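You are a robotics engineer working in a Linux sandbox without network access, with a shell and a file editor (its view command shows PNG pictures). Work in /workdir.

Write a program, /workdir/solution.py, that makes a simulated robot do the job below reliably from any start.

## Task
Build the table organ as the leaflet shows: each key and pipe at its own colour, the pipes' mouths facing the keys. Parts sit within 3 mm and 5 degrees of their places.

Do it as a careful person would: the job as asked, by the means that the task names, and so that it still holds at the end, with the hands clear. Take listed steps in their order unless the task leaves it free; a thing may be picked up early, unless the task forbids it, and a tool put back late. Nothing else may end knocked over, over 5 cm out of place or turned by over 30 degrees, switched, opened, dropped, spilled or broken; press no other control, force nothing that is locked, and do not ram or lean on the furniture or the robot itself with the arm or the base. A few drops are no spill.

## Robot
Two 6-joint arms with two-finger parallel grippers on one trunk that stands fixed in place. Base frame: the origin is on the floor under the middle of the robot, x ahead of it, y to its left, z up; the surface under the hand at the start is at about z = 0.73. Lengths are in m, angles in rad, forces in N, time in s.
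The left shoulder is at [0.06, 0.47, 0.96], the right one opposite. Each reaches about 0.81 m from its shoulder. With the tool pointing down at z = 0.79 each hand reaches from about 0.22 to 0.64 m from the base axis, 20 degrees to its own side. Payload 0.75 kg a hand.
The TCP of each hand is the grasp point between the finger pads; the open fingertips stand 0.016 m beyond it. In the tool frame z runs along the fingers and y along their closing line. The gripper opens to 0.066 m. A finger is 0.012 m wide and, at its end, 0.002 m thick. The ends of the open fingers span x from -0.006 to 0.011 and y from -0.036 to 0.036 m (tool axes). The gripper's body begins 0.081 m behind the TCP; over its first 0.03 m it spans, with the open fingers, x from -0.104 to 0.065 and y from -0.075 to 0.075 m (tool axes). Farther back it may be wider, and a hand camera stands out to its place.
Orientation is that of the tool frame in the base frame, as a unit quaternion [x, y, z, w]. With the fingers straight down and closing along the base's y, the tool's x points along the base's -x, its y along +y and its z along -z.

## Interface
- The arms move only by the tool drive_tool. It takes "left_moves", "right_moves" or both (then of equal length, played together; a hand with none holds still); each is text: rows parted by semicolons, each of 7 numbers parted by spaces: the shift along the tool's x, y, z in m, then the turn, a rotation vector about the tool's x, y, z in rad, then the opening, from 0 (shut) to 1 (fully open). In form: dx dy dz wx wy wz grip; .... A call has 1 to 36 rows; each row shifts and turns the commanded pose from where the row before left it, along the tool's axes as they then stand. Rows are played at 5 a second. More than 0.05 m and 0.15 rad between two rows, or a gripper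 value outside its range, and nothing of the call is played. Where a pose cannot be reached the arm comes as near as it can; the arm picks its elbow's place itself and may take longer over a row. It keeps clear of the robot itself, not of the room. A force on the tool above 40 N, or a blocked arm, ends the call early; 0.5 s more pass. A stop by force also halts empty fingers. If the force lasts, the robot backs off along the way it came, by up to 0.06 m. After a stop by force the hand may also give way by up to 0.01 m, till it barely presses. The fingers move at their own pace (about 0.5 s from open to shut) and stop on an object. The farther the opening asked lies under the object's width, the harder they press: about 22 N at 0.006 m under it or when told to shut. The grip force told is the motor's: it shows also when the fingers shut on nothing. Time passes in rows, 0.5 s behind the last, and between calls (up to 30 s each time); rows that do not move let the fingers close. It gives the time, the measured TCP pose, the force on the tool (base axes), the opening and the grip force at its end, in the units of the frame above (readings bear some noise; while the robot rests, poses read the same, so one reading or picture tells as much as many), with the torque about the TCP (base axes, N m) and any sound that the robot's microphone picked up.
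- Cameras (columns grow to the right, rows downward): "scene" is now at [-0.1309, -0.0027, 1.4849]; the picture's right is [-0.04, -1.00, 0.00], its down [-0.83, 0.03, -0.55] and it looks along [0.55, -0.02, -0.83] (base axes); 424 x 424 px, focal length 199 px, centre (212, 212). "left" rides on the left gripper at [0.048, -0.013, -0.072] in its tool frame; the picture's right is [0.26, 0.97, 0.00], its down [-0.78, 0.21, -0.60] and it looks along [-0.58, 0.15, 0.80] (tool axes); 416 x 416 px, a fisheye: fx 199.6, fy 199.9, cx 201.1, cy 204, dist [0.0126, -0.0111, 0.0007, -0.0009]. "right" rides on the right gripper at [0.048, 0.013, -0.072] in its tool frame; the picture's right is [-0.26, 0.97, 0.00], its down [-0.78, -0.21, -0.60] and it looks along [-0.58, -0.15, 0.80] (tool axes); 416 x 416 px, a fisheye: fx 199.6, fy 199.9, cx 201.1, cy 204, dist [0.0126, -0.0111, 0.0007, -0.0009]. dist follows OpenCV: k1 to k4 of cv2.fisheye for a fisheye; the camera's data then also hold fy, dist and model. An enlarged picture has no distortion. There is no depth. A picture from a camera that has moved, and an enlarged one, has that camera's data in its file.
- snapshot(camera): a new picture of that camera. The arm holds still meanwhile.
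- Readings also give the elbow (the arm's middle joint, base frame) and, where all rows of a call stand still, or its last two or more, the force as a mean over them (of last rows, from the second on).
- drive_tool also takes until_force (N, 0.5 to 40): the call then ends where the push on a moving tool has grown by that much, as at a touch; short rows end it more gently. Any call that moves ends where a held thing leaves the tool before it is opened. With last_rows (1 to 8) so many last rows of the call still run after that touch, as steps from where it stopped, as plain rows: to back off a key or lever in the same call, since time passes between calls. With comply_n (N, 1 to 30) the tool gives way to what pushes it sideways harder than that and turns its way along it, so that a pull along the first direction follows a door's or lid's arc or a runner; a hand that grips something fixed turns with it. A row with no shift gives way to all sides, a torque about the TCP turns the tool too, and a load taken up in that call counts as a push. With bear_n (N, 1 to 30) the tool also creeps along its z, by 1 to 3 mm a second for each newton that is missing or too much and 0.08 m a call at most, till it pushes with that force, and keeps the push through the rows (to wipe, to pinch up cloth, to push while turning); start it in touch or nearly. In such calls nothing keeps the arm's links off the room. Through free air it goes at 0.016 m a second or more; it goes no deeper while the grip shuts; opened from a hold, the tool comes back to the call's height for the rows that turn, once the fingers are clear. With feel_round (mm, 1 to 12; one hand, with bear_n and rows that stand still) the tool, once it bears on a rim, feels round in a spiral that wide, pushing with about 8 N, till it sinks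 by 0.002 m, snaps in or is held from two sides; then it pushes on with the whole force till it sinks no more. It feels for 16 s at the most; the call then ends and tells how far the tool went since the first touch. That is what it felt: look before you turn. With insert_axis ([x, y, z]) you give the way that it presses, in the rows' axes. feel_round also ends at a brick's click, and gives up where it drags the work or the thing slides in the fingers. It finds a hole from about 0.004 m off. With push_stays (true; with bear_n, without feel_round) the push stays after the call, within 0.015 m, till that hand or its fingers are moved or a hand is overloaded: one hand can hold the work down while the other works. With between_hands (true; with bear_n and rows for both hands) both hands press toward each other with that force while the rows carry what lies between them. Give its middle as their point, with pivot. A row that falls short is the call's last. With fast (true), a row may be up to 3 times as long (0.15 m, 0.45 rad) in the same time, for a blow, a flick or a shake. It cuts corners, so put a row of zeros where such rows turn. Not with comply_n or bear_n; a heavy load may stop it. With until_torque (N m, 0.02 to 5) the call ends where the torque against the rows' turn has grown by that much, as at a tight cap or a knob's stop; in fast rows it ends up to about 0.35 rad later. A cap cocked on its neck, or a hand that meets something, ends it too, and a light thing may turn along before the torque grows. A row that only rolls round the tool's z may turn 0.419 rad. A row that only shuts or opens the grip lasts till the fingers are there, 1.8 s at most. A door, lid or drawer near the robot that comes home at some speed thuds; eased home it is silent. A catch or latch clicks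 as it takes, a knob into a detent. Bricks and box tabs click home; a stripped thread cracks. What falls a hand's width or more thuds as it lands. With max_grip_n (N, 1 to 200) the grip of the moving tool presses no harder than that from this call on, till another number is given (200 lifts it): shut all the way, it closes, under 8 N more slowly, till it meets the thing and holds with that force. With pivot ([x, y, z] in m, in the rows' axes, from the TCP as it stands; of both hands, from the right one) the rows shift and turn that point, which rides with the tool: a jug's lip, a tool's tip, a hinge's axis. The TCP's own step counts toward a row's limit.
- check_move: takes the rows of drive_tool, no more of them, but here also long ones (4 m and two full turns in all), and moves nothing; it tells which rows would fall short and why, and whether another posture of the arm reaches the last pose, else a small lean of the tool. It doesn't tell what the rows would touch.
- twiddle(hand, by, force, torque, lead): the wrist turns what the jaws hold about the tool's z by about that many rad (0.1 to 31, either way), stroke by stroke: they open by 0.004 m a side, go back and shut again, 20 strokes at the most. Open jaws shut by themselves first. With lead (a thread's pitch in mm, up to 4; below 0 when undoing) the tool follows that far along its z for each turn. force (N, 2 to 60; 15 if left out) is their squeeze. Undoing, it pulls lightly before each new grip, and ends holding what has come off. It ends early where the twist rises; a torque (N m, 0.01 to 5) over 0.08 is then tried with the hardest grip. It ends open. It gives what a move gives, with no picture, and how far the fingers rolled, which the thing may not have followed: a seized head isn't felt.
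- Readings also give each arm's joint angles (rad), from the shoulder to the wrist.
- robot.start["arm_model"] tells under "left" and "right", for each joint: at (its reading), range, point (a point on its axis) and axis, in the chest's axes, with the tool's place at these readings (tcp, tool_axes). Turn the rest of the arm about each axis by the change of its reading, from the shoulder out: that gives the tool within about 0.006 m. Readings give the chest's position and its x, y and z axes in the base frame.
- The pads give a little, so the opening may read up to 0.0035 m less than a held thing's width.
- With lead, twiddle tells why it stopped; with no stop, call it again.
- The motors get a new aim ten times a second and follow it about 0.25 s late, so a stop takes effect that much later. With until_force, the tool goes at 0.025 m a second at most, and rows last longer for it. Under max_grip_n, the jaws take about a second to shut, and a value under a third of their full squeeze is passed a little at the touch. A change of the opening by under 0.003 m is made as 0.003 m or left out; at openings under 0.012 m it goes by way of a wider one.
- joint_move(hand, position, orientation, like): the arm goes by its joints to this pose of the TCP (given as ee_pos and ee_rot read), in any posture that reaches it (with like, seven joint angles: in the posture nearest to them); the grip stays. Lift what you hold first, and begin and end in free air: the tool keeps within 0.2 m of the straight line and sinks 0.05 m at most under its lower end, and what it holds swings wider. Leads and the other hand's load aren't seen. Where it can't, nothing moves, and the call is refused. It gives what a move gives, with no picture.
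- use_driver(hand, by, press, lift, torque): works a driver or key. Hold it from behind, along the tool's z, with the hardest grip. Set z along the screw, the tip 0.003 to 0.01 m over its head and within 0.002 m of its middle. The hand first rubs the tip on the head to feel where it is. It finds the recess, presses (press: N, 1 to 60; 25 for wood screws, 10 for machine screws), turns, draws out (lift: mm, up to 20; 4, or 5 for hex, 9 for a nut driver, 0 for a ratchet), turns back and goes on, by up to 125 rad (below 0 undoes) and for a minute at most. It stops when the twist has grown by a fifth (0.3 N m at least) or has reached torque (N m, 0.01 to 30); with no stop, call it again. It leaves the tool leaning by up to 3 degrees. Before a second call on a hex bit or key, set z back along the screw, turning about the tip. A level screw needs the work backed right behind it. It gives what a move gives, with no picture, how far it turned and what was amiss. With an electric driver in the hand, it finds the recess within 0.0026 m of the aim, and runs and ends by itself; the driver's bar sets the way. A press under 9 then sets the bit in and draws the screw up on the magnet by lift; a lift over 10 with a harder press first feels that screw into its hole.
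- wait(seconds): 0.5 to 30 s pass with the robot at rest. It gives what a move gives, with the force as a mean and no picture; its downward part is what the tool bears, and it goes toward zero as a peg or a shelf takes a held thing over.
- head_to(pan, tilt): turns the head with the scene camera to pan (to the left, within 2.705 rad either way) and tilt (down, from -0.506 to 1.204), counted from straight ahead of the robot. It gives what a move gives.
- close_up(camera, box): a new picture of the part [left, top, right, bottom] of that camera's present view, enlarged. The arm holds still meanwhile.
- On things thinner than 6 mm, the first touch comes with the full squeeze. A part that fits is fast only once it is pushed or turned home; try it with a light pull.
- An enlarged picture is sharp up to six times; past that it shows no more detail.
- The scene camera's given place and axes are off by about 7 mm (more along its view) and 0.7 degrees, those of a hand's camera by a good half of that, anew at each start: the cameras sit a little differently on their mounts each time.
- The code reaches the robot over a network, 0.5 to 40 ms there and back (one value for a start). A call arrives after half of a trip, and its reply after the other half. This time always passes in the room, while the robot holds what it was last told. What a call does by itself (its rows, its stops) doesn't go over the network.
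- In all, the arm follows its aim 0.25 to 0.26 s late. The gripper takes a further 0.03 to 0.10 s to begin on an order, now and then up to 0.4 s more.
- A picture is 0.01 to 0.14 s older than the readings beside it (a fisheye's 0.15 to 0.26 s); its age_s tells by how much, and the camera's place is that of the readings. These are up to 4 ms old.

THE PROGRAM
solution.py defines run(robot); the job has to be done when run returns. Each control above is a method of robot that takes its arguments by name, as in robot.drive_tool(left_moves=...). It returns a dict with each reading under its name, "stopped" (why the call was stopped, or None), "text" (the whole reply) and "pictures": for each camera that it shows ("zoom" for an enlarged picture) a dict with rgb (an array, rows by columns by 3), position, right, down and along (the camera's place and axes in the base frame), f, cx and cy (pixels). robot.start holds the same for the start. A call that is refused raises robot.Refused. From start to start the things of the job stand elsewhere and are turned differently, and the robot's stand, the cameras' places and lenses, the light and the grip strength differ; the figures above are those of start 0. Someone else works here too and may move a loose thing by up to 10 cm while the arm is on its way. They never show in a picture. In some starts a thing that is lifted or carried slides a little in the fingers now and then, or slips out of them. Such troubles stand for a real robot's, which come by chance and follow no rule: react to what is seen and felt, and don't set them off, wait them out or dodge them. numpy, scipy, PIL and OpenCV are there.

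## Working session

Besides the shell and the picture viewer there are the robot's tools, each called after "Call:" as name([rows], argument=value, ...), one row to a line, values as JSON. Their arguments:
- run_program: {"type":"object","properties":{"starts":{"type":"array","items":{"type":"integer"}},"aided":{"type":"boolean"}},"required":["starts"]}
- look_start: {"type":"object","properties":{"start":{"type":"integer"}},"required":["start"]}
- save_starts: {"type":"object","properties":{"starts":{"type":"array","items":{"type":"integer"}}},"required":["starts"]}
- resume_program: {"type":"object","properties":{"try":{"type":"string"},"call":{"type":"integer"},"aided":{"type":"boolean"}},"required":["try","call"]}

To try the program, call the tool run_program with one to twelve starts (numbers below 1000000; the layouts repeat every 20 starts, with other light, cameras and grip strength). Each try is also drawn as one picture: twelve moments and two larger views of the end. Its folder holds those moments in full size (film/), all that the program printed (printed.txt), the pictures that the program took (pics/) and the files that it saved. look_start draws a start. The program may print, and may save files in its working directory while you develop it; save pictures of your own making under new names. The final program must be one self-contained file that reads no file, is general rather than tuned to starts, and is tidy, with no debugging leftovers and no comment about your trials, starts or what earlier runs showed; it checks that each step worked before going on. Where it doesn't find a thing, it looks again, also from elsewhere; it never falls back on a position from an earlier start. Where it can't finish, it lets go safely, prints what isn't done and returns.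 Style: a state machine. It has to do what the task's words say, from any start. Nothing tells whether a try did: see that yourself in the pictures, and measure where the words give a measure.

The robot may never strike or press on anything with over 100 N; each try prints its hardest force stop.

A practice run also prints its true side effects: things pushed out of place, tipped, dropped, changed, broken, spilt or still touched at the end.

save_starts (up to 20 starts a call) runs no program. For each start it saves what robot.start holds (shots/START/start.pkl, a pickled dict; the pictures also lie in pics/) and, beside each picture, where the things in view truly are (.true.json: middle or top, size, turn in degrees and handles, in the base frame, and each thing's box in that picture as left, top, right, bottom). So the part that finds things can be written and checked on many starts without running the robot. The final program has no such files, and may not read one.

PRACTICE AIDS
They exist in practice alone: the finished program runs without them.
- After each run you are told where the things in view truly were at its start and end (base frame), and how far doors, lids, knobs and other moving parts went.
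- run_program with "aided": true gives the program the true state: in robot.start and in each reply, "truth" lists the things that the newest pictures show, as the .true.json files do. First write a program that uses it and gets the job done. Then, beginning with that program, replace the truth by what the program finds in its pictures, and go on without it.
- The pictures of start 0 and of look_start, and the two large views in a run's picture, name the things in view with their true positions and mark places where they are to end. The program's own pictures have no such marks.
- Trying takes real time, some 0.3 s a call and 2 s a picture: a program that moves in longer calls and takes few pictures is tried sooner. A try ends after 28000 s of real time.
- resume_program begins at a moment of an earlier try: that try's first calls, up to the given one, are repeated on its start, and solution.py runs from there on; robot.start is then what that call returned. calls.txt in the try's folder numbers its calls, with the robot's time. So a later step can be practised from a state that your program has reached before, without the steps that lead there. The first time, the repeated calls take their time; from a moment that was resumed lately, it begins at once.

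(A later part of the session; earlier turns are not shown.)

```bash
cd /workdir && cat parts/70_skills.py parts/80_job.py dev/debug.py dev/todo.py build.sh v.sh
```

```text
# ---------------------------------------------------------------- skills

CALIBRATION_VIEWS = 4
ALIGNED = {"key": 0.8 * MM, "bridge": 0.6 * MM, "pipe": 0.9 * MM}
MOST_STEPS = 10
SEATED = {"key": spread((0.6, 0.6, 0.3), (0.2, 0.3, 1.2)), "bridge": spread((0.5, 0.5, 0.3), (0.2, 0.05, 0.15)),
          "pipe": spread(0.4, (0.7, 0.7, 4))}
STUCK = {"key": spread((3, 3, 6), (8, 3, 6)), "bridge": spread((3, 3, 6), (0.2, 1.5, 1)), "pipe": spread((2, 2, 12), (2, 2, 15))}
MOST_OFF, MOST_TURNED = 2.5 * MM, 4 * DEG


def in_place(part, D):
    """Whether a part at D in the chest's frame is in its place."""
    home, points = part.home_near(D), np.vstack([part.feet, part.surface.mean(0)])
    return np.linalg.norm(apply(D, points) - apply(home, points), axis=1).max() < MOST_OFF and apart(home, D)[1] < MOST_TURNED


class Worker:
    """What the robot can do, each step checked by its cameras and readings."""

    def __init__(self, robot):
        self.robot = robot
        self.scene = Scene(robot)
        self.planner = Planner(self.scene)
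        self.trying = None

    def shun(self):
        """Makes the grasp that was being tried less attractive, so that in time another one is chosen."""
        if self.trying:
            self.trying.cost += 1.5
        self.trying = None

    def travel(self, arm, goal):
        arm.follow(self.planner.route(arm, goal))

    def park(self, arm):
        goal = posture_for(arm.side, [pose(DOWN, np.array(PARKING) * (1, -SIDES[arm.side], 1))])[1][0]
        if np.abs(arm.q - goal).max() > 0.15:
            self.travel(arm, goal)

    def calibrate(self):
        """Finds the joints' offsets and the head camera's error from views of the chest."""
        scene, chest, sights = self.scene, self.scene.chest, []
        for arm in scene.arms:
            for q in self.planner.calibration_postures(arm):
                if sum(sight[0] is arm for sight in sights) == CALIBRATION_VIEWS:
                    break
                self.travel(arm, q)
                view = scene.hand_view(arm)
                view.cov = spread(9, 2.8)
                fit = scene.measure(view, chest, ON_TABLE, least=0.65)
                if fit:
                    sights.append((arm, arm.read, inv(view.T) @ fit.T, fit.cov))
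                    scene.fit_offsets(sights)
            self.park(arm)
        view = scene.head_view(apply(chest.T, chest.surface))
        fit = scene.measure(view, chest, ON_TABLE, least=0.65)
        if not fit or any(sum(s[0] is arm for s in sights) < 2 for arm in scene.arms):
            raise Trouble("the chest wasn't seen well enough")
        scene.fit_offsets(sights, (view.read, inv(view.T) @ fit.T, fit.cov))

    def look_around(self):
        """Searches with the hands' cameras for what the head's hasn't found."""
        scene = self.scene
        spots = [(x, y, TABLE) for x in (0.33, 0.56) for y in (-0.4, -0.13, 0.13, 0.4)]
        if scene.stand.T is not None and any(p.T is None and p.kind == "pipe" for p in scene.parts):
            spots = [apply(scene.stand.T, (x, 0, 0.1)) for x in (0, -0.06, 0.06)] + spots
        for spot in np.array(spots):
            arm = min(scene.arms, key=lambda a: np.linalg.norm(spot - shoulder_of(a.side)))
            q = self.planner.viewpoint(arm, spot, 40 if spot[2] > TABLE else 15, 0.25)
            if q is not None and scene.missing():
                self.park(scene.other(arm))
                self.travel(arm, q)
                scene.search(scene.hand_view(arm))

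    def close_on(self, hold, part, cov):
        """From the stand-off, steers the fingers round a thing by sight and grips it. Gives the tool's pose on it."""
        arm, scene = hold.arm, self.scene
        way = None
        for distance in (0.016, 0.0, 0.0, 0.0):
            fit = scene.measure(scene.hand_view(arm), part, cov)
            if not fit:
                raise Trouble(f"the {part.name} isn't where it was")
            scene.put(part, fit.T)
            goal = part.T @ hold.grasp.T
            off = inv(arm.T) @ goal
            if way is not None and np.abs(apply(off, FINGERTIP) - FINGERTIP).max() < 1.6 * MM:
                break
            if np.abs(off[:2, 3]).max() > 0.03 or apart(arm.T, goal)[1] > 15 * DEG:
                raise Trouble(f"the {part.name} has moved")
            way = arm.way_along(goal, goal[:3, 2]) if way is None else way
            arm.approach(backed(goal, distance), goal[:3, 2], way)
        before = inv(part.T) @ arm.T
        arm.grip(0)
        if not -4 * MM < arm.width - hold.grasp.width < 3.5 * MM:
            arm.grip(hold.grasp.width + hold.gap)
            raise Trouble(f"the fingers missed the {part.name}")
        return before

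    def take(self, hold, part, cov):
        hold.arm.grasp = hold.grasp.square.squared(self.close_on(hold, part, cov))
        hold.arm.part, hold.arm.planned = part, hold.grasp

    def check_hold(self, arm, view=None):
        """Measures how the part sits in the hand."""
        view = view or self.scene.hand_view(arm)
        part, in_hand = arm.part, inv(arm.planned.square.squared(arm.grasp))
        for cov in (IN_HAND, SLIPPED):
            fit = arm.width > 0.006 and self.scene.measure(view, part, carried(cov, in_hand), arm.T @ in_hand, in_hand=True)
            if fit:
                part.T, arm.grasp = fit.T, inv(fit.T) @ arm.T
                return fit
        raise Trouble(f"the {part.name} isn't in the hand as it should be")

    def reach_for(self, hold):
        arm, self.trying = hold.arm, hold.grasp
        self.park(self.scene.other(arm))
        self.travel(arm, hold.qs[1])
        arm.grip(hold.grasp.width + hold.gap)

    def pick(self, hold, part):
        arm, part.handled = hold.arm, True
        self.reach_for(hold)
        self.take(hold, part, upright(ON_TABLE, part.T))
        arm.glide(raised(arm.T, lift_for(part)), pace=0.007)
        self.check_hold(arm)
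        return arm

    def let_go(self, hold):
        arm = hold.arm
        arm.part = None
        arm.grip(arm.width + hold.gap)
        arm.glide(backed(arm.T, hold.stand_off), pace=0.01)

    def pull_chest(self, start, end):
        """Slides the chest over the table."""
        arm, chest = start.arm, self.scene.chest
        self.reach_for(start)
        grasp = self.close_on(start, chest, ON_TABLE)
        arm.glide(end.T @ inv(start.T) @ arm.T, pace=0.004)
        self.scene.put(chest, levelled(arm.T @ inv(grasp), TABLE + CHEST_HEIGHT * MM))
        self.let_go(end)

    def hand_over(self, giving, taking):
        giver, taker, part, self.trying = giving.arm, taking.arm, giving.arm.part, taking.grasp
        self.travel(giver, giving.qs[0])
        self.check_hold(giver)
        taker.grip(taking.grasp.width + taking.gap)
        self.travel(taker, taker.solve(backed(part.T @ taking.grasp.T, taking.stand_off), taking.qs[1]))
        self.take(taking, part, spread(3, 2))
        self.let_go(giving)
        self.check_hold(taker)
        self.park(giver)
        return taker

    def sight_over_chest(self, arm):
        """The held part's pose in the chest's frame, from the hand's camera and the head's."""
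        scene, part, chest = self.scene, arm.part, self.scene.chest
        above = scene.head_view(np.vstack([apply(chest.T, chest.surface), apply(part.T, part.surface)]))
        far = scene.measure(above, chest, ON_TABLE)
        if not far:
            raise Trouble("the chest isn't where it was")
        scene.put(chest, levelled(far.T, TABLE + CHEST_HEIGHT * MM))
        view = scene.hand_view(arm)
        held, near = self.check_hold(arm, view), scene.measure(view, chest, JUST_SEEN)
        D = inv(near.T if near else chest.T) @ held.T
        cov = held.cov + FIT_FLOOR + (carried(near.cov, D) if near else carried(HAND_ERROR, inv(view.T) @ held.T))
        unseen = np.linalg.inv(held.info + np.linalg.inv(carried(SLIPPED, inv(arm.grasp))))
        second = scene.measure(above, part, 2 * cov + unseen + spread(0.7, 0.2), far.T @ D, in_hand=True)
        if second and second.surprise < 30:
            info = widened(second.info, carried(far.cov, D) + FIT_FLOOR)
            xi = np.linalg.solve(np.linalg.inv(cov) + info, info @ to_twist(inv(far.T @ D) @ second.T))
            D, part.T = D @ from_twist(xi), part.T @ from_twist(held.cov @ np.linalg.solve(cov, xi))
            arm.grasp = inv(part.T) @ arm.T
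        return D

    def place(self, hold):
        """Lines the held part up over its place, sets it in and lets go."""
        arm, part, chest, self.trying = hold.arm, hold.arm.part, self.scene.chest, hold.arm.planned
        home = inv(chest.T) @ hold.T

        def tool_for(D, height):
            return part.T @ inv(D) @ raised(home, height) @ arm.grasp

        self.park(self.scene.other(arm))
        self.travel(arm, hold.qs[2])
        way = arm.way_along(raised(hold.T @ arm.grasp, part.depth), -Z)
        for step in range(MOST_STEPS):
            D = self.sight_over_chest(arm)
            miss = apply(D, part.feet) - apply(home, part.feet)
            aligned = np.abs(miss[:, :2]).max() < ALIGNED[part.kind] * (1 + step / MOST_STEPS)
            if step and aligned and miss[:, 2].max() < part.depth + 0.008:
                break
            arm.approach(tool_for(D, part.depth + (0.005 if step else 0.009)), -Z, way)
        else:
            raise Trouble(f"the {part.name} can't be lined up")
        arm.glide(tool_for(D, -0.002), pace=0.003, way=way)
        D = self.sight_over_chest(arm)
        if (apply(D, part.feet) - apply(home, part.feet))[:, 2].max() > 0.004:
            raise Trouble(f"the {part.name} doesn't go in")
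        self.let_go(hold)
        part.T = chest.T @ D

    def set_down(self, arm, keep_clear):
        """Puts the held part on a free spot of the table."""
        part = arm.part
        hold = self.planner.free_spot(arm, part, Grasp(arm.grasp, arm.width), keep_clear)
        if not hold:
            raise Trouble(f"there is no room to put the {part.name} down")
        self.travel(arm, hold.qs[2])
        arm.step(hold.qs[2])
        arm.glide(raised(hold.T, -0.002) @ arm.grasp, pace=0.005)
        self.let_go(hold)
        part.T = hold.T

    def let_down(self, arm):
        """Lowers the held part onto whatever is under it and lets go."""
        obstacles, points, drop = self.scene.obstacles(arm, arm.part), arm.points(), 0.0
        while obstacles.clearance(apply(raised(arm.T, -drop), points)) > 0.003 and arm.nearby(raised(arm.T, -drop - 0.003), arm.q):
            drop += 0.003
        arm.glide(raised(arm.T, -drop), pace=0.005)
        arm.part = None
        self.withdraw(arm)

    def withdraw(self, arm):
        """Takes a hand clear of whatever it is near: straight up with a load, else straight back."""
        if self.scene.obstacles(arm, arm.part).clearance(apply(arm.T, arm.points())) > 0.025:
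            return
        if not arm.part:
            arm.grip(max(arm.opening, arm.width + RELEASE_GAPS[-1]))
        goals = [raised(arm.T, share * (arm.part.depth + 0.012)) if arm.part else backed(arm.T, share * 0.04) for share in (1, 0.6, 0.3)]
        for goal in [goal for goal in goals if arm.nearby(goal, arm.q)][:1]:
            arm.glide(goal, pace=0.005)

    def near_view(self, part):
        """A picture of a part from the nearer hand's camera."""
        target = apply(part.T, part.surface).mean(0)
        for arm in sorted(self.scene.arms, key=lambda a: np.linalg.norm(target - shoulder_of(a.side))):
            q = self.planner.viewpoint(arm, target, 25, 0.2)
            if q is not None:
                self.park(self.scene.other(arm))
                self.travel(arm, q)
                return self.scene.hand_view(arm)
        raise Trouble(f"no hand's camera gets to the {part.name}")

    def find_on_chest(self, view, part):
        """The pose in the chest's frame of a part that was set into its place, if the view shows it there or stuck near it."""
        scene = self.scene
        base = scene.measure(view, scene.chest, ON_TABLE)
        if not base:
            return None
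        home = part.home_near(inv(scene.chest.T) @ part.T)
        seated, stuck = (scene.measure(view, part, cov[part.kind] + carried(base.cov, home), base.T @ home, 0.6, in_hand=True)
                         for cov in (SEATED, STUCK))
        fit = seated if seated and (not stuck or stuck.score < 1.25 * seated.score) else stuck
        return inv(base.T) @ fit.T if fit else None
# ---------------------------------------------------------------- the job

MOST_SETBACKS = 7


class Job:
    """The state machine. Each state does one step and returns the next state, or None at the end."""

    def __init__(self, robot):
        self.robot, self.worker = robot, Worker(robot)
        self.scene, self.planner = self.worker.scene, self.worker.planner
        self.part = self.arm = None
        self.arranged, self.lane = None, Boxes()
        self.setbacks = {part: 0 for part in self.scene.parts + [None]}

    def run(self):
        state = self.begin
        while state:
            try:
                state = state()
            except (Trouble, self.robot.Refused, np.linalg.LinAlgError) as trouble:
                print(f"Setback: {trouble}.")
                self.setbacks[self.part] += 1
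                self.worker.shun()
                state = self.recover if self.setbacks[None] < MOST_SETBACKS else self.give_up

    def begin(self):
        self.scene.aim_head()
        return self.survey

    def survey(self):
        """Finds everything with the head's camera, the hands out of its way."""
        scene = self.scene
        for arm in scene.arms:
            self.worker.park(arm)
        view = scene.overview()
        scene.check(view)
        scene.search(view)
        if scene.chest.T is None:
            self.worker.look_around()
        if scene.chest.T is None:
            raise Trouble("the chest isn't to be seen")
        scene.mark_clutter(view)
        if not scene.calibrated:
            return self.calibrate
        return self.look_around if any(self.setbacks.get(thing, 0) < MOST_SETBACKS for thing in scene.missing()) else self.arrange

    def calibrate(self):
        self.worker.calibrate()
        for thing in self.scene.loose()[1:]:
            thing.T = None
        return self.survey

    def look_around(self):
        self.worker.look_around()
        return self.arrange

    def arrange(self):
        """Pulls the chest nearer if a place on it is out of reach, after laying aside what is in its way."""
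        scene, chest = self.scene, self.scene.chest
        if self.arranged is None or np.abs(chest.T - self.arranged).max() > 0.02:
            self.arranged = chest.T
            if self.setbacks[None] < MOST_SETBACKS - 2 and not self.planner.within_reach(chest.T):
                start, end = self.planner.pull()
                self.lane = sum((chest.shape.boxes.moved(between(start.T, end.T, t)) for t in (0.3, 0.6, 1.0)), Boxes())
                self.part = self.arranged = None
                blockers = self.planner.lying_in(self.lane)
                if blockers:
                    return self.clear_away(blockers[0])
                self.worker.pull_chest(start, end)
                return self.survey
        self.lane = Boxes()
        return self.choose

    def clear_away(self, blocker):
        self.arm = self.worker.pick(self.planner.aside_hold(blocker, self.lane), blocker)
        return self.lay_aside

    def choose(self):
        """Takes up the next part in the leaflet's order."""
        self.worker.trying = None
        self.part = next((p for p in self.scene.parts if p.seat is None and self.setbacks[p] < MOST_SETBACKS), None)
        if self.part is None:
            return self.inspect
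        if self.part.T is None:
            raise Trouble(f"the {self.part.name} isn't to be seen")
        return self.fetch

    def fetch(self):
        scene = self.scene
        known = len(scene.missing())
        scene.check(scene.overview())
        if len(scene.missing()) > known:
            return self.survey
        blocker = self.planner.blocker(self.part)
        if blocker:
            self.lane = self.part.boxes().grown(0.04)
            return self.clear_away(blocker)
        self.arm = self.worker.pick(self.planner.first_hold(self.part), self.part)
        return self.carry

    def carry(self):
        """Sets the held part in its place, or passes it to the hand that can."""
        if self.arm.planned.leans:
            return self.lay_aside
        plan = self.planner.next_holds(self.arm)
        if len(plan) == 2:
            self.arm = self.worker.hand_over(*plan)
            return self.carry
        self.worker.place(plan[0])
        return self.verify

    def verify(self):
        """Checks that the part that was let go sits in its place."""
        scene, part = self.scene, self.part
        D = self.worker.find_on_chest(scene.hand_view(self.arm), part)
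        if D is None or not in_place(part, D):
            self.worker.park(self.arm)
            D = self.worker.find_on_chest(scene.head_view(apply(scene.chest.T, ORGAN)), part)
        self.record(part, D)
        return self.choose

    def record(self, part, D):
        part.T = None if D is None else self.scene.chest.T @ D
        part.seat = D if D is not None and in_place(part, D) else None
        if part.seat is None:
            raise Trouble(f"the {part.name} doesn't sit right")

    def recover(self):
        """After a setback: goes on with what is still in a hand, else looks at the table anew."""
        if self.part and self.setbacks[self.part] > MOST_SETBACKS + 2:
            self.part = None
        for arm in sorted(self.scene.arms, key=lambda a: a.part is not None):
            if arm.part and arm.width < 0.006:
                arm.part.T = arm.part = None
            self.worker.withdraw(arm)
        self.arm = next((arm for arm in self.scene.arms if arm.part), None)
        if self.arm and self.arm.part is self.part and self.setbacks[self.part] < MOST_SETBACKS:
            return self.carry
        return self.lay_aside if self.arm else self.survey

    def lay_aside(self):
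        """Puts down a part that is in the way, is held askew or won't go into its place."""
        self.worker.set_down(self.arm, self.lane)
        return self.survey

    def inspect(self):
        """Looks the organ over with the hands clear. A part that has come out of its place is taken up again."""
        scene, worker = self.scene, self.worker
        for arm in scene.arms:
            worker.park(arm)
        view = scene.head_view(apply(scene.chest.T, ORGAN))
        doubtful = [part for part in scene.parts if part.seat is not None and scene.in_sight(view, part)
                    and ((D := worker.find_on_chest(view, part)) is None or not in_place(part, D))]
        for self.part in doubtful:
            if self.setbacks[self.part] < MOST_SETBACKS:
                self.record(self.part, worker.find_on_chest(worker.near_view(self.part), self.part))
        self.part = None
        for arm in scene.arms:
            worker.park(arm)
        return self.report

    def give_up(self):
        """Frees the hands as gently as may be."""
        for arm in self.scene.arms:
            try:
                if arm.part:
                    self.worker.let_down(arm)
                self.worker.park(arm)
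            except (Trouble, self.robot.Refused) as trouble:
                print(f"Setback: {trouble}.")
        return self.report

    def report(self):
        undone = [part.name for part in self.scene.parts if part.seat is None]
        print("Not in place: " + ", ".join(undone) + "." if undone else "The organ is built.")


def run(robot):
    Job(robot).run()


# ======== development only
import pickle, time, traceback, os
np.set_printoptions(suppress=True,linewidth=220,precision=2)
DBG={'n':0,'moves':[],'truth':{},'fits':[],'calls':0,'t':0,'pic':0}
def _tw(t):
    n=t['name']; w=n.split(); T=flat(*t['centre'],t['yaw']*DEG)
    if 'chest' in n: return 'chest',T@shift(z=.027),t['tilt']
    if 'rail' in n: return 'key rail',T@shift(z=-.0185),t['tilt']
    if 'rack' in n: return 'pipe rack',T@shift(z=-.02),t['tilt']
    if w[-1]=='key': return w[0]+' key',T@shift(z=-.008),t['tilt']
    if w[-1]=='pipe' and w[0] in COLOURS: return w[0]+' pipe',T@shift(0,.0015,-PIPE_HEIGHTS[COLOURS.index(w[0])]/2e3),t['tilt']
    return n,T,t['tilt']
class Spy:
    def __init__(s,r): s.r=r; s.start=r.start; s.Refused=r.Refused
    def __getattr__(s,n):
        def f(**k):
            DBG['calls']+=1
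            try: r=getattr(s.r,n)(**k)
            except s.Refused as e: print('  REFUSED',DBG['calls'],n,str(e)[:200]); DBG['calls']-=1; raise
            DBG['t']=r.get('t',DBG['t']); DBG['reply']=r
            if r.get('pictures'): DBG['pic']=DBG['calls']
            if r.get('stopped'): print('  STOPPED',DBG['calls'],n,r['stopped'])
            if n in('joint_move','drive_tool') and any(w in r['text'].lower() for w in('thud','short','click','heard')): print('  TEXT',DBG['calls'],r['text'][:260].replace('\n',' '))
            if 'truth' in r: DBG['truth']={a:(b,c) for a,b,c in map(_tw,r['truth'])}
            return r
        return f
def _wrap(cls,name,after):
    old=getattr(cls,name)
    def new(*a,**k):
        r=old(*a,**k); after(r,*a,**k); return r
    setattr(cls,name,new)
_old_note=Arm.note
def _note(s,reply):
    b=s.read; r=_old_note(s,reply); DBG['moves'].append((s.side,s.command.copy(),b,s.read.copy(),s.part is not None,DBG['calls'],reply[s.side+'_contact_force'])); return r
Arm.note=_note
_old_locate=locate
def locate(view,shape,T,cov,cover,tries=2):
    f=_old_locate(view,shape,T,cov,cover,tries); DBG['last']=(T,cov,cover,f.T.copy(),f.share,f.found); return f
def _measured(r,scene,view,thing,*a,**k):
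    T,cov,cover,Tf,share,found=DBG['last']
    DBG['fits'].append(dict(pic=DBG['pic'],name=thing.name,T0=T,cov=cov,cover=(cover.T.astype('f4'),cover.half.astype('f4')),T=Tf,share=share,found=found,cam=view.T,ok=r is not None,truth=DBG['truth'].get(thing.name),white=scene.white))
    if r is None and DBG.get('loud') and found>=20 and share>.3: print('   nofit',DBG['pic'],thing.name,'%.2f'%share,found)
_wrap(Scene,'measure',_measured)
def _sighted(D,w,arm):
    p=arm.part; home=min(p.homes,key=lambda H:apart(H,D)[1]); m=(apply(D,p.feet)-apply(home,p.feet))*1e3; F=DBG['fits'][-4:]; tr=''
    if p.name in DBG['truth'] and 'chest' in DBG['truth']: tr='true %s'%((inv(DBG['truth']['chest'][0])@DBG['truth'][p.name][0]@inv(home))[:3,3]*0+(apply(inv(DBG['truth']['chest'][0])@DBG['truth'][p.name][0],p.feet.mean(0))-apply(home,p.feet.mean(0)))*1e3).round(0)
    print('   %d'%DBG['pic'],m[0].round(1),m[1].round(1),'rot',(to_twist(inv(home)@D)[3:]/DEG).round(1),' '.join('%.2f'%f['share'] for f in F),tr)
_wrap(Worker,'sight_over_chest',_sighted)
def _desc(h): 
    g=h.grasp.T; return '%s tip%s z%s x%s q%s gap%.0f cost%.2f'%(h.arm.side,(apply(g,FINGERTIP)*1e3).round(0),g[:3,2].round(1),g[:3,0].round(1),h.qs[0].round(1),h.gap*1e3,h.cost)
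_wrap(Planner,'first_hold',lambda h,s,p:print('[%d %.0fs] %s:'%(DBG['calls'],DBG['t'],p.name),_desc(h)))
_wrap(Planner,'next_holds',lambda hs,s,a:print('  next [%d]'%DBG['calls'],' | '.join(_desc(h) for h in hs)))
_wrap(Planner,'pull',lambda r,s:print('pull [%d]'%DBG['calls'],_desc(r[0]),(r[1].T-r[0].T)[:2,3]*1e3))
_wrap(Planner,'aside_hold',lambda h,s,p,k:print('aside [%d]'%DBG['calls'],p.name,_desc(h)))
_wrap(Worker,'set_down',lambda r,w,a,k:print('  set down [%d]'%DBG['calls'],a.T[:3,3]*1e3))
_wrap(Worker,'close_on',lambda r,w,h,p,*a:print('  closed [%d] w%.1f'%(DBG['calls'],h.arm.width*1e3),'off',(to_twist(inv(h.grasp.T)@r)/np.r_[[MM]*3,[DEG]*3]).round(1)))
_wrap(Worker,'calibrate',lambda r,w:print('calibrated [%d]'%DBG['calls'],[(a.offset*1e3).round(0) for a in w.scene.arms],[(to_twist(inv(CAMERA_MOUNTS[a.side])@a.mount)*1e3).round(1) for a in w.scene.arms],(to_twist(w.scene.head_error)*1e3).round(1),w.scene.chest.T[:2,3]*1e3,round(yaw_of(w.scene.chest.T)/DEG,1)))
def _verified(r,job):
    p=job.part; H=p.home_near(p.seat); print('  SEATED [%d]'%DBG['calls'],p.name,(to_twist(inv(H)@p.seat)/np.r_[[MM]*3,[DEG]*3]).round(1),'%.2f'%DBG['fits'][-1]['share'])
def _found(D,w,view,p):
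    F=DBG['fits'][-2:]
    print('   onchest %d'%DBG['pic'],p.name,None if D is None else (to_twist(inv(p.home_near(D))@D)/np.r_[[MM]*3,[DEG]*3]).round(1),' '.join('%.2f/%d'%(f['share'],f['found']) for f in F),'' if D is not None and in_place(p,D) else 'BAD')
_wrap(Worker,'find_on_chest',_found)
_wrap(Job,'survey',lambda r,j:print('survey [%d] missing'%DBG['calls'],[t.name for t in j.scene.missing()],'chest',j.scene.chest.T[:2,3]*1e3,'%.1f'%(yaw_of(j.scene.chest.T)/DEG)))
_wrap(Job,'look_around',lambda r,j:print('looked [%d] missing'%DBG['calls'],[t.name for t in j.scene.missing()]))
def _skip(r,j,robot):
    for i,p in enumerate(j.scene.parts):
        if i not in TODO: j.setbacks[p]=MOST_SETBACKS
_wrap(Job,'__init__',_skip)
TODO=range(18); MOST_SETBACKS=4
QUIET=True
_old_run=run
def run(robot):
    import sys,io
    t=time.time(); out=sys.stdout; DBG['loud']=1; sys.stdout=open('full.txt','w',buffering=1)
    try: _old_run(Spy(robot))
    except Exception: traceback.print_exc(file=__import__('sys').stdout)
    pickle.dump({k:DBG[k] for k in('moves','fits')},open('log.pkl','wb')); print('real %.0fs cpu %.0fs'%(time.time()-t,time.process_time()))
    sys.stdout.close(); sys.stdout=out; txt=open('full.txt').read().splitlines()
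    print('\n'.join([l[:150] for l in txt[:-3] if l.startswith(('Setback','Traceback'))][:12]+[l[:200] for l in txt[-3:]]))
TODO=range(18)
#!/bin/bash
# build.sh [extra files]
cd /workdir; python - "$@" <<'P'
import glob,sys
s='\n\n'.join(open(f).read().rstrip('\n')+'\n' for f in sorted(glob.glob('parts/*.py')))
for f in sys.argv[1:]: s+=open(f).read()
open('solution.py','w').write(s); compile(s,'solution.py','exec')
P
#!/bin/bash
# v.sh RUN_startS-or-RUN: compact log
d=$(ls -d /workdir/runs/$(printf %03d $1)_start${2:-*} | head -1)
cat $d/full.txt | sed -e 's/\[ */[/g; s/ *\]/]/g; s/\. / /g; s/\.\]/]/g; s/  */ /g; s/-0 /0 /g; s/-0\]/0]/g' | cut -c1-${W:-170}
```

```bash
cd /workdir && W=150 ./v.sh 21 30 | grep -v "^ [0-9]" | head -120
```

```text
survey [13] missing ['purple pipe', 'teal pipe', 'orange pipe'] chest [540.63 -140.85] -92.0
calibrated [65] [array([-8., -10., 5., 3., 4., 39]), array([0., -4., 1., 16., -30., 21])] [array([1.6, -1.5, -0.4, 0.9, 4.3, 3.3]), array([-3.4, -2.3,
survey [68] missing ['purple pipe', 'teal pipe', 'orange pipe'] chest [547.88 -145.54] -92.2
looked [121] missing ['orange pipe']
[125 137s] red key: right tip[0 -14 6] z[0 0.2 -1] x[0 1 0.2] q[0.2 1 0.9 -0.1 1 -2.6] gap16 cost0.13
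 closed [142] w19.1 off [0 0.2 -0.1 0.1 -0.5 0.1]
 STOPPED 143 drive_tool stopped in row 8 (right hand): the held thing left the tool; the commanded pose is now the measured one
Setback: the right arm was stopped: stopped in row 8 (right hand): the held thing left the tool; the commanded pose is now the measured one.
survey [152] missing ['orange pipe'] chest [547.88 -145.56] -92.2
looked [204] missing ['orange pipe']
[208 222s] red key: right tip[4 10 7] z[1 -0.2 0] x[-0.2 -1 0] q[0.2 1 0.9 -0.1 1 -2.5] gap16 cost0.09
 closed [225] w15.1 off [-0.3 -1.1 -0.1 0 0.2 0]
 next [228] right tip[4 10 8] z[1 -0.2 0] x[-0.2 -1 0] q[0.8 0.2 2.3 2.5 0.5 0.3] gap14 cost0.32 | left tip[0 -32 7] z[0 0.6 -0.8] x[0 0.8 0.6] q[1.2 
Setback: the red key isn't where it was.
 next [240] right tip[2 10 8] z[1 -0.3 0] x[-0.3 -1 0] q[1.3 0.4 1.8 -1.5 0.6 -1.2] gap14 cost0.56 | left tip[0 -14 7] z[0 0.6 -0.8] x[0 0.8 0.6] q[0.
Setback: the right arm finds no free way.
 next [240] right tip[2 10 8] z[1 -0.3 0] x[-0.3 -1 0] q[0.6 0.4 2.4 2.4 1.2 -0.2] gap14 cost0.63 | left tip[0 -14 8] z[0 0.7 -0.7] x[0 0.7 0.7] q[1.4
Setback: the red key isn't where it was.
 REFUSED 258 joint_move it found no way there; nothing moved
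 REFUSED 259 joint_move it found no way there; nothing moved
 REFUSED 260 joint_move it found no way there; nothing moved
 REFUSED 260 joint_move it found no way there; nothing moved
 REFUSED 261 joint_move it found no way there; nothing moved
Setback: a move of the right arm was refused: it found no way there; nothing moved.
 REFUSED 265 joint_move it found no way there; nothing moved
 REFUSED 266 joint_move it found no way there; nothing moved
Setback: a move of the right arm was refused: it found no way there; nothing moved.
 REFUSED 275 joint_move it found no way there; nothing moved
 REFUSED 276 joint_move it found no way there; nothing moved
 REFUSED 277 joint_move it found no way there; nothing moved
Setback: a move of the right arm was refused: it found no way there; nothing moved.
 set down [288] [311.38 50.52 803.18]
 REFUSED 291 joint_move it found no way there; nothing moved
 REFUSED 292 joint_move it found no way there; nothing moved
 nofit 308 red key 0.44 33
 nofit 308 red key 0.31 23
 nofit 308 red key 0.31 23
 nofit 308 red key 0.44 33
 nofit 308 red key 0.41 31
 nofit 308 red key 0.48 34
 nofit 308 red key 0.36 31
survey [308] missing ['orange pipe'] chest [547.87 -145.54] -92.2
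looked [360] missing ['orange pipe']
[364 417s] orange key: right tip[0 10 7] z[0 0.4 -0.9] x[0 -0.9 -0.4] q[-0.2 0.4 2.3 0.6 0.7 -2.6] gap16 cost0.10
 closed [379] w18.9 off [0.3 -1 -1 -0.3 0.4 0.1]
 next [382] right tip[0 9 7] z[0 0.4 -0.9] x[0 -0.9 -0.4] q[0.8 0.9 0.9 -0.4 1 1] gap14 cost0.19
 onchest 408 orange key [-0.5 0.1 -0.2 0 0 -0.1] 0.98/111 0.98/111 
[411 459s] yellow key: right tip[0 -14 6] z[0 0.2 -1] x[0 -1 -0.2] q[-0.2 0.7 1.6 0.1 0.6 -0.4] gap16 cost0.07
 closed [425] w19.1 off [-0.2 -0.3 -0.5 0.1 0 -0.2]
 next [428] right tip[0 -14 6] z[0 0.2 -1] x[0 -1 -0.2] q[0.8 0.9 1 -0.2 1.1 0.9] gap9 cost0.30
 onchest 452 yellow key [-0.2 0.6 -0.2 -0.1 0 -0.2] 1.00/116 1.00/107 
[455 493s] green key: right tip[0 -32 5] z[0 0 -1] x[0 -1 0] q[0.3 0.4 2.2 0 0.5 0.4] gap16 cost0.10
 closed [469] w18.9 off [0.1 0.2 -1 0.1 0 0]
 next [472] right tip[0 -32 5] z[0 0 -1] x[0 -1 0] q[0.7 0.8 1.1 0 1.2 0.7] gap9 cost0.35
 onchest 496 green key [0.2 0.4 -0.4 -0.1 0 -0.2] 0.99/114 0.99/104 
[499 528s] teal key: right tip[0 10 6] z[0 0.2 -1] x[0 1 0.2] q[-0.1 0.7 1.7 0.1 1 0.5] gap16 cost0.06
 closed [512] w18.9 off [-0.4 0.2 -0.8 0.1 0.2 -0.2]
 next [515] right tip[0 10 6] z[0 0.2 -1] x[0 1 0.2] q[0.7 0.7 1.3 -0.2 0.9 -2.4] gap9 cost0.28
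 onchest 539 teal key [0.3 0.8 -0.1 0 0 0.1] 0.93/119 1.00/125 
[542 562s] blue key: right tip[0 10 6] z[0 0.2 -1] x[0 1 0.2] q[-0.1 1 1 0.2 1 2.2] gap16 cost0.09
 closed [558] w18.9 off [-0.3 -0.1 -0.7 0.2 -0.6 -0.1]
 next [561] right tip[0 10 6] z[0 0.2 -1] x[0 1 0.2] q[0.6 0.6 1.5 -0.2 0.9 -2.4] gap9 cost0.30
 onchest 586 blue key [-0.9 0.4 -0.1 0 -0.1 0] 0.93/118 0.98/124 
[589 604s] purple key: right tip[0 10 5] z[0 0 -1] x[0 -1 0] q[0.1 0.5 2 0 0.6 -0.1] gap16 cost0.05
 closed [604] w18.9 off [-1.4 0.6 0.4 -0.1 -0.1 -0.1]
 next [607] right tip[0 12 4] z[0 0 -1] x[0 -1 0] q[0.5 0.7 1.3 0 1.1 0.5] gap9 cost0.54
 onchest 631 purple key [0.1 -0.7 -0.2 0.1 0 -0.2] 0.94/120 1.00/128 
[634 639s] pink key: right tip[0 10 5] z[0 0 -1] x[0 -1 0] q[0.1 0.9 1.3 0 1 0.1] gap16 cost0.05
 closed [648] w18.9 off [-0.1 0.8 0.5 0.1 0.6 0.2]
 next [651] right tip[0 10 4] z[0 0 -1] x[0 -1 0] q[0.4 0.7 1.4 0 1.1 0.5] gap9 cost0.39
 onchest 674 pink key [0.1 0.4 0.2 0 0 0] 0.96/122 0.93/119 
[677 672s] key rail: right tip[0 0 24] z[0.3 0 -1] x[-1 0 -0.3] q[0.9 0.6 1.8 -0.2 1 2.6] gap16 cost0.02
 closed [690] w31.1 off [0.4 0.5 -0.3 0 0 0.1]
 STOPPED 691 drive_tool stopped in row 7 (right hand): the held thing left the tool; the commanded pose is now the measured one
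Setback: the right arm was stopped: stopped in row 7 (right hand): the held thing left the tool; the commanded pose is now the measured one.
survey [701] missing ['orange pipe'] chest [547.88 -145.54] -92.2
looked [755] missing ['orange pipe']
[759 756s] key rail: right tip[0 0 24] z[-0.3 0 -1] x[1 0 -0.3] q[0.9 0.6 1.8 -0.2 1 2.6] gap16 cost0.02
 closed [775] w31.1 off [0.8 0 -0.6 0 0 -0.1]
 next [778] right tip[1 0 24] z[-0.3 0 -1] x[1 0 -0.3] q[0.5 0.8 1 0.2 1.1 -1.1] gap5 cost2.11
Setback: the key rail doesn't go in.
 next [802] right tip[1 0 24] z[-0.3 0 -1] x[1 0 -0.3] q[0.5 0.9 1 0.3 1.1 -1.1] gap5 cost2.87
 onchest 823 key rail [0.1 0.2 -0.1 0 0 0] 0.88/154 0.92/157 
[826 814s] pipe rack: right tip[0 0 31] z[-0.5 0 -0.9] x[-0.9 0 0.5] q[0.6 0.6 1.8 0.8 0.6 1.5] gap16 cost0.12
 closed [839] w30.9 off [0.2 -0.1 0.1 0.2 0.1 0]
 next [842] right tip[0 0 31] z[-0.5 0 -0.9] x[-0.9 0 0.5] q[0.4 1 0.8 0.5 1.2 1.8] gap14 cost1.00
 onchest 866 pipe rack [0.4 -0.1 0 0 0.1 -0.1] 1.00/414 1.00/414 
Setback: no hand can reach the red pipe.
survey [877] missing ['orange pipe'] chest [547.89 -145.49] -92.2
looked [929] missing ['orange pipe']
Setback: no hand can reach the red pipe.
survey [939] missing ['orange pipe'] chest [547.9 -145.51] -92.2
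looked [992] missing ['orange pipe']
Setback: no hand can reach the red pipe.
survey [1002] missing ['orange pipe'] chest [547.92 -145.49] -92.2
looked [1054] missing ['orange pipe']
Setback: no hand can reach the red pipe.
survey [1064] missing ['orange pipe'] chest [547.91 -145.5] -92.2
looked [1117] missing ['orange pipe']
Setback: the orange pipe isn't to be seen.
survey [1124] missing ['orange pipe'] chest [547.91 -145.48] -92.1
looked [1176] missing ['orange pipe']
Setback: the orange pipe isn't to be seen.
survey [1183] missing ['orange pipe'] chest [547.92 -145.48] -92.2
looked [1235] missing ['orange pipe']
Setback: the orange pipe isn't to be seen.
survey [1242] missing ['orange pipe'] chest [547.89 -145.49] -92.2
looked [1295] missing ['orange pipe']
Setback: the orange pipe isn't to be seen.
survey [1302] missing ['orange pipe'] chest [547.91 -145.48] -92.2
Setback: no hand can reach the yellow pipe.
survey [1308] missing ['orange pipe'] chest [547.91 -145.5] -92.2
Setback: no hand can reach the yellow pipe.
survey [1314] missing ['orange pipe'] chest [547.91 -145.48] -92.1
Setback: no hand can reach the yellow pipe.
survey [1320] missing ['orange pipe'] chest [547.9 -145.49] -92.2
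Setback: no hand can reach the yellow pipe.
survey [1326] missing ['orange pipe'] chest [547.88 -145.48] -92.2
Setback: no hand can reach the green pipe.
survey [1332] missing ['orange pipe'] chest [547.9 -145.48] -92.2
```

```bash
cd /workdir && ls runs/021_start30 | head; nproc; free -g | head -2; cat lib.py | head -60; cat show.py
```

```text
calls.txt
film
film.png
full.txt
log.pkl
pics
printed.txt
solution.py
2
               total        used        free      shared  buff/cache   available
Mem:               3           0           3           0           0           3
import numpy as np, cv2, pickle, json, glob, time, sys
from scipy.spatial.transform import Rotation
for _f in sorted(glob.glob('/workdir/parts/*.py')):
    exec(compile(open(_f).read(),_f,'exec'))
np.set_printoptions(suppress=True,linewidth=200)
J6=[0,1,3,4,5,6]
def loadpic(p):
    d=json.load(open(p[:-4]+'.json')); d['rgb']=cv2.imread(p)[...,::-1].copy(); return d
def save(n,im): cv2.imwrite(n,np.ascontiguousarray(im[...,::-1]))
def rgb8(v,g=1.0): return (255*np.clip(v.image*0.8,0,1)**g).astype(np.uint8)
def grid(ims,cols,h=424,names=None):
    ims=[np.ascontiguousarray(cv2.resize(i,(int(round(i.shape[1]*h/i.shape[0])),h),interpolation=cv2.INTER_AREA if i.shape[0]>h else cv2.INTER_CUBIC)) for i in ims]
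    w=max(i.shape[1] for i in ims); ims=[np.pad(i,((0,0),(0,w-i.shape[1]),(0,0))) for i in ims]
    for i,n in zip(ims,names or []): cv2.putText(i,str(n),(3,14),0,0.45,(255,255,0),1)
    while len(ims)%cols: ims.append(np.zeros_like(ims[0]))
    return np.vstack([np.hstack(ims[i:i+cols]) for i in range(0,len(ims),cols)])
def rectify(v,M,xr,yr,res,z=0,g=1.0):
    Xg,Yg=np.meshgrid(np.arange(xr[0],xr[1],res),np.arange(yr[1],yr[0],-res))
    uv=v.project(apply(M,np.stack([Xg,Yg,np.full_like(Xg,z)],-1))).astype(np.float32)
    return cv2.remap(rgb8(v,g),uv[...,0],uv[...,1],cv2.INTER_CUBIC)
def ruled(im,xr,yr,res,step=10):
    im=np.ascontiguousarray(im); o=im.copy()
    for x in range(int(np.ceil(xr[0]*1e3/step))*step,int(xr[1]*1e3),step):
        u=int(round((x/1e3-xr[0])/res)); cv2.line(o,(u,0),(u,im.shape[0]),(0,255,255))
        if x%(2*step)==0: cv2.putText(im,str(x),(u-10,12),0,0.38,(0,0,255)); cv2.putText(o,str(x),(u-10,12),0,0.38,(0,0,255))
    for y in range(int(np.ceil(yr[0]*1e3/step))*step,int(yr[1]*1e3),step):
        u=int(round((yr[1]-y/1e3)/res)); cv2.line(o,(0,u),(im.shape[1],u),(0,255,255))
        if y%(2*step)==0: cv2.putText(im,str(y),(2,u+3),0,0.38,(0,0,255)); cv2.putText(o,str(y),(2,u+3),0,0.38,(0,0,255))
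    return (im*0.8+o*0.2).astype(np.uint8)
def rr(v,M,xr,yr,res,step=10,g=1.0):
    xr=np.array(xr)*MM; yr=np.array(yr)*MM; return ruled(rectify(v,M,xr,yr,res*MM,0,g),xr,yr,res*MM,step)
def readT(r,h): return pose(Rotation.from_quat(r[h+'_ee_rot']).as_matrix(),r[h+'_ee_pos'])
def overlay(v,items,s=2,im=None):
    if im is None: im=cv2.resize(rgb8(v,0.8),None,fx=s,fy=s,interpolation=cv2.INTER_CUBIC)
    for it in items:
        shape,T=it[:2]; cover=it[2] if len(it)>2 else Boxes()
        line=Outline(v,shape,T,cover)
        if len(line.points)<2: continue
        off,q,sh=edge_offsets(v,line,1.2)
        for u,o,qq,h in zip(line.uv,off,q,sh):
            col=(0,255,0) if (qq>0.2 and abs(o)<1) else (0,128,255) if h else (255,0,255)
            cv2.circle(im,tuple(np.round(((u+0.5)*s-0.5)*4).astype(int)),4,col,-1,cv2.LINE_AA,2)
    return im
def truthposes(t): return {x['name']:flat(*x['centre'],x['yaw']*DEG) for x in t}
def ba(make,params,views,free=None,iters=5,reach=1.5,prior=3.0,verbose=True):
    """views: list of [view,T,cover,(T0,cov)]; make(**params)->Shape"""
    params=dict(params); free=free or list(params)
    for it in range(iters):
        S=make(**params); dS=[]
        for k in free:
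            for e in (1e-4,-1e-4):
                S2=make(**{**params,k:params[k]+e})
                if len(S2.points)==len(S.points): break
            dS.append((S2.points-S.points)/e)
        H=np.eye(len(free))/prior**2; g=np.zeros(len(free)); res=[]
        for V in views:
            v,T,cover=V[:3]; T0,cov=V[3] if len(V)>3 else (T,spread(20,10))
            V[1]=T=refine(v,S,T,T0,cov,cover,reaches=(2.5,reach) if it==0 else (reach,)).T
            line=Outline(v,S,T,cover)
            if len(line.points)<8: continue
exec(open('lib.py').read())
import os
_a=sys.argv[1].split('.'); run=sorted(glob.glob('runs/%03d_start%s'%(int(_a[0]),_a[1] if len(_a)>1 else '*')))[0]; L=pickle.load(open(run+'/log.pkl','rb'))
TH={t.name:t for t in make_parts()+[make_chest()]}
_pc=[int(l.split()[0]) for l in open(run+'/calls.txt') if l.split()[-1] in('snapshot','close_up')]
_pf=[f for f in sorted(glob.glob(run+'/pics/*.png'),key=lambda f:int(os.path.basename(f).split('_')[0])) if not os.path.basename(f).startswith('000')]
assert len(_pc)==len(_pf),(len(_pc),len(_pf))
def picfile(n): return _pf[_pc.index(n)]
def viewof(n):
    f=picfile(n); cam=os.path.basename(f)[:-4].split('_')[1]; cam='scene' if cam=='zoom' else cam
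    return View(loadpic(f),L['fits'][0]['white'][cam])
if __name__=='__main__':
    ims=[];names=[]
    for n in map(int,sys.argv[2].split(',')):
        v=viewof(n); F=[f for f in L['fits'] if f['pic']==n]; s=832/v.image.shape[0]
        ims.append(overlay(v,[(TH[f['name']].shape,f['T'],Boxes(*f['cover'])) for f in F],s)); names.append('%d '%n+' '.join('%s %.2f'%(f['name'][:7],f['share']) for f in F))
    c=int(sys.argv[3]) if len(sys.argv)>3 else min(3,len(ims))
    save('tmp/show.png',grid(ims,c,min(832,1500//c),names))
```

View /workdir/runs/021_start30/film.png

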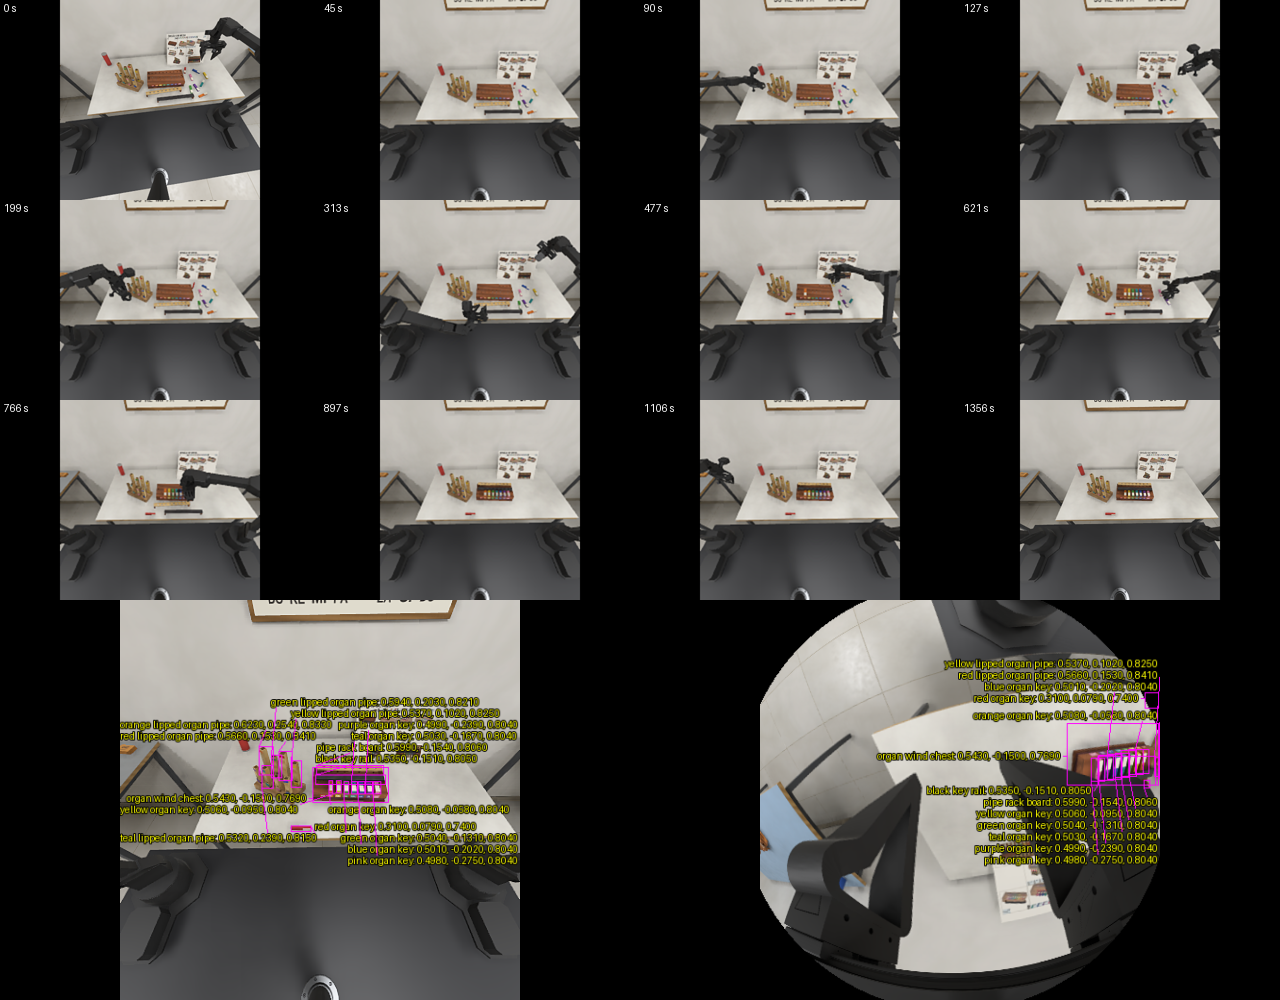

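```bash
cd /workdir && ls; ls shots; cat t13.py; cat f2.py; sed -n '225,312p' runs/021_start30/calls.txt | cut -c1-150
```

```text
build.sh
dev
f1.py
f2.py
f3.py
f4.py
f5.py
fric.py
kin.py
kin2.py
kin3.py
lib.py
mont.py
parts
pics
runs
shots
show.py
show2.py
solution.py
src
st1.py
start0
t1.py
t10.py
t11.py
t12.py
t13.py
t14.py
t15.py
t16.py
t2.py
t3.py
t4.py
t4b.py
t5.py
t6.py
t7.py
t8.py
t9.py
tmp
v.sh
0
1
10
11
12
13
14
15
16
17
18
19
2
3
4
5
6
7
8
9
exec(open('f2.py').read().split("if __name__")[0])
import os
ims=[]
for s in map(int,sys.argv[1:]):
    w=world(s); sc=w.scene; im=np.full((420,700,3),255,'u1'); px=lambda p:(np.c_[350-p[:,1]*550,420-(p[:,0]-0.12)*550]).astype(np.int32)
    for x in np.arange(.2,.9,.1): cv2.line(im,(0,int(420-(x-.12)*550)),(700,int(420-(x-.12)*550)),(225,225,225)); cv2.putText(im,'%.1f'%x,(0,int(420-(x-.12)*550)),0,.4,(0,0,0))
    for y in np.arange(-.6,.61,.1): cv2.line(im,(int(350-y*550),0),(int(350-y*550),420),(225,225,225)); cv2.putText(im,'%.1f'%y,(int(350-y*550),415),0,.4,(0,0,0))
    for t in [sc.chest,sc.stand]+sc.parts:
        if t.T is None: continue
        n=t.name.split()[0]; c={'chest':'teak','key':'black','pipe':'oak'}.get(n,n); c='pine' if t.name=='pipe rack' else c
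        cv2.fillConvexPoly(im,cv2.convexHull(px(apply(t.T,t.surface))),[int(min(255,v*2.3)) for v in PAINTS[c][0]])
    for p in sc.parts[:8]: cv2.fillConvexPoly(im,cv2.convexHull(px(apply(sc.chest.T@p.homes[0],p.surface))),[int(min(255,v*1.5)) for v in PAINTS[p.name.split()[0]][0]])
    ims.append(im); ims.append(cv2.resize(cv2.imread(f'shots/{s}/pics/000_scene.png' if os.path.exists(f'shots/{s}/pics/000_scene.png') else glob.glob(f'shots/{s}/pics/*scene.png')[0])[130:320,50:374,::-1],(700,420)))
save('tmp/show.png',np.vstack([np.hstack(ims[i:i+2]) for i in range(0,len(ims),2)]))
exec(open('lib.py').read())
class FR:
    def __init__(s,n): s.start=pickle.load(open(f'shots/{n}/start.pkl','rb'))
def world(s):
    w=Worker(FR(s)); sc=w.scene; t={}
    for f in glob.glob(f'shots/{s}/pics/*.true.json'):
        d=json.load(open(f)); d=d if isinstance(d,list) else d.get('things',d)
        for x in d: t[x['name']]=x
    W=truthposes(t.values()); P=sc.parts; sc.chest.T=levelled(W['organ wind chest'],.796); P[8].T=levelled(W['black key rail'],.73); P[9].T=levelled(W['pipe rack board'],.73)
    for i,c in enumerate(COLOURS): P[i].T=levelled(W[c+' organ key'],.73) if c+' organ key' in W else None
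    a,b=W['orange lipped organ pipe'][:3,3],W['yellow lipped organ pipe'][:3,3]; d=b-a; sc.stand.T=flat(*((a+b)/2)[:2],0.73,np.arctan2(d[1],d[0]))@shift(y=-0.0355)
    for c,(x,y) in dict(orange=(-87,37),green=(-29,37),red=(29,37),yellow=(87,37),purple=(-87,-37),teal=(-29,-37),pink=(29,-37),blue=(87,-37)).items():
        n=c+' lipped organ pipe'; P[10+COLOURS.index(c)].T=flat(*apply(sc.stand.T,[x*MM,y*MM,.006]),yaw_of(W[n]) if n in W else yaw_of(sc.stand.T))
    sc.clutter=Boxes()
    for a in sc.arms: a.read=posture_for(a.side,[pose(DOWN,np.array(PARKING)*(1,-SIDES[a.side],1))])[1][0]
    return w
if __name__=='__main__':
  for s in map(int,sys.argv[1:]):
    w=world(s); sc=w.scene; row=[]; t0=time.time(); worst=0
    for p in sc.parts:
        if p.T is None: row.append('?'); continue
        A=w.planner.picks(p); B=w.planner.places(p,sc.arms,p.square); c=('p' if not A else '')+('X' if not B else '')
        if not c:
            h=w.planner.first_hold(p); c='L' if h.grasp.leans else '.' if any(b.arm is h.arm and b.grasp is h.grasp.square for b in B) else 'h'; worst=max(worst,B[0].cost,A[0].cost)
        row.append(c); p.T=sc.chest.T@p.homes[0]; p.seat=p.homes[0]
    print('%2d'%s,sc.chest.T[:2,3].round(2),'%4d'%(yaw_of(sc.chest.T)/DEG),''.join(row[:8]),''.join(row[8:10]),''.join(row[10:]),'stand',sc.stand.T[:2,3].round(2),int(yaw_of(sc.stand.T)/DEG),'worst %.1f %.0fs'%(worst,time.time()-t0),flush=True)
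225 239.8 s drive_tool
226 241.9 s drive_tool
227 242.9 s wait
228 242.9 s snapshot
229 244.3 s joint_move
230 246.3 s joint_move
231 248.4 s joint_move
232 250.9 s joint_move
233 251.9 s wait
234 251.9 s snapshot
235 253.2 s drive_tool
236 254.8 s joint_move
237 256.4 s joint_move
238 258.0 s joint_move
239 259.0 s wait
240 259.0 s snapshot
241 263.1 s joint_move
242 264.4 s joint_move
243 265.3 s joint_move
244 266.3 s wait
245 266.3 s snapshot
246 267.4 s drive_tool
247 268.5 s joint_move
248 270.4 s joint_move
249 272.2 s joint_move
250 274.0 s joint_move
251 275.0 s wait
252 275.0 s snapshot
253 276.9 s drive_tool
254 280.4 s joint_move
255 282.0 s joint_move
256 283.6 s joint_move
257 285.2 s joint_move
258 286.4 s joint_move
259 287.4 s joint_move
260 288.2 s joint_move
261 289.3 s drive_tool
262 291.9 s drive_tool
263 293.6 s drive_tool
264 296.6 s joint_move
265 297.5 s joint_move
266 299.1 s drive_tool
267 301.4 s drive_tool
268 305.4 s joint_move
269 306.9 s joint_move
270 308.4 s joint_move
271 309.9 s joint_move
272 311.3 s joint_move
273 312.7 s joint_move
274 314.1 s joint_move
275 315.2 s joint_move
276 316.1 s joint_move
277 319.9 s joint_move
278 321.6 s joint_move
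279 323.2 s joint_move
280 324.6 s joint_move
281 325.9 s joint_move
282 327.3 s joint_move
283 328.2 s joint_move
284 328.9 s joint_move
285 329.9 s wait
286 332.7 s drive_tool
287 334.2 s drive_tool
288 336.2 s drive_tool
289 337.8 s joint_move
290 339.1 s joint_move
291 340.1 s joint_move
292 341.0 s joint_move
293 341.9 s joint_move
294 343.4 s joint_move
295 344.9 s joint_move
296 346.4 s joint_move
297 347.9 s joint_move
298 349.1 s joint_move
299 350.4 s joint_move
300 351.7 s joint_move
301 353.0 s joint_move
302 354.7 s joint_move
303 356.4 s joint_move
304 357.4 s wait
305 358.4 s wait
306 358.4 s close_up
307 358.4 s close_up
308 358.5 s close_up
309 363.8 s joint_move
310 365.3 s joint_move
311 366.4 s wait
312 366.4 s snapshot
```

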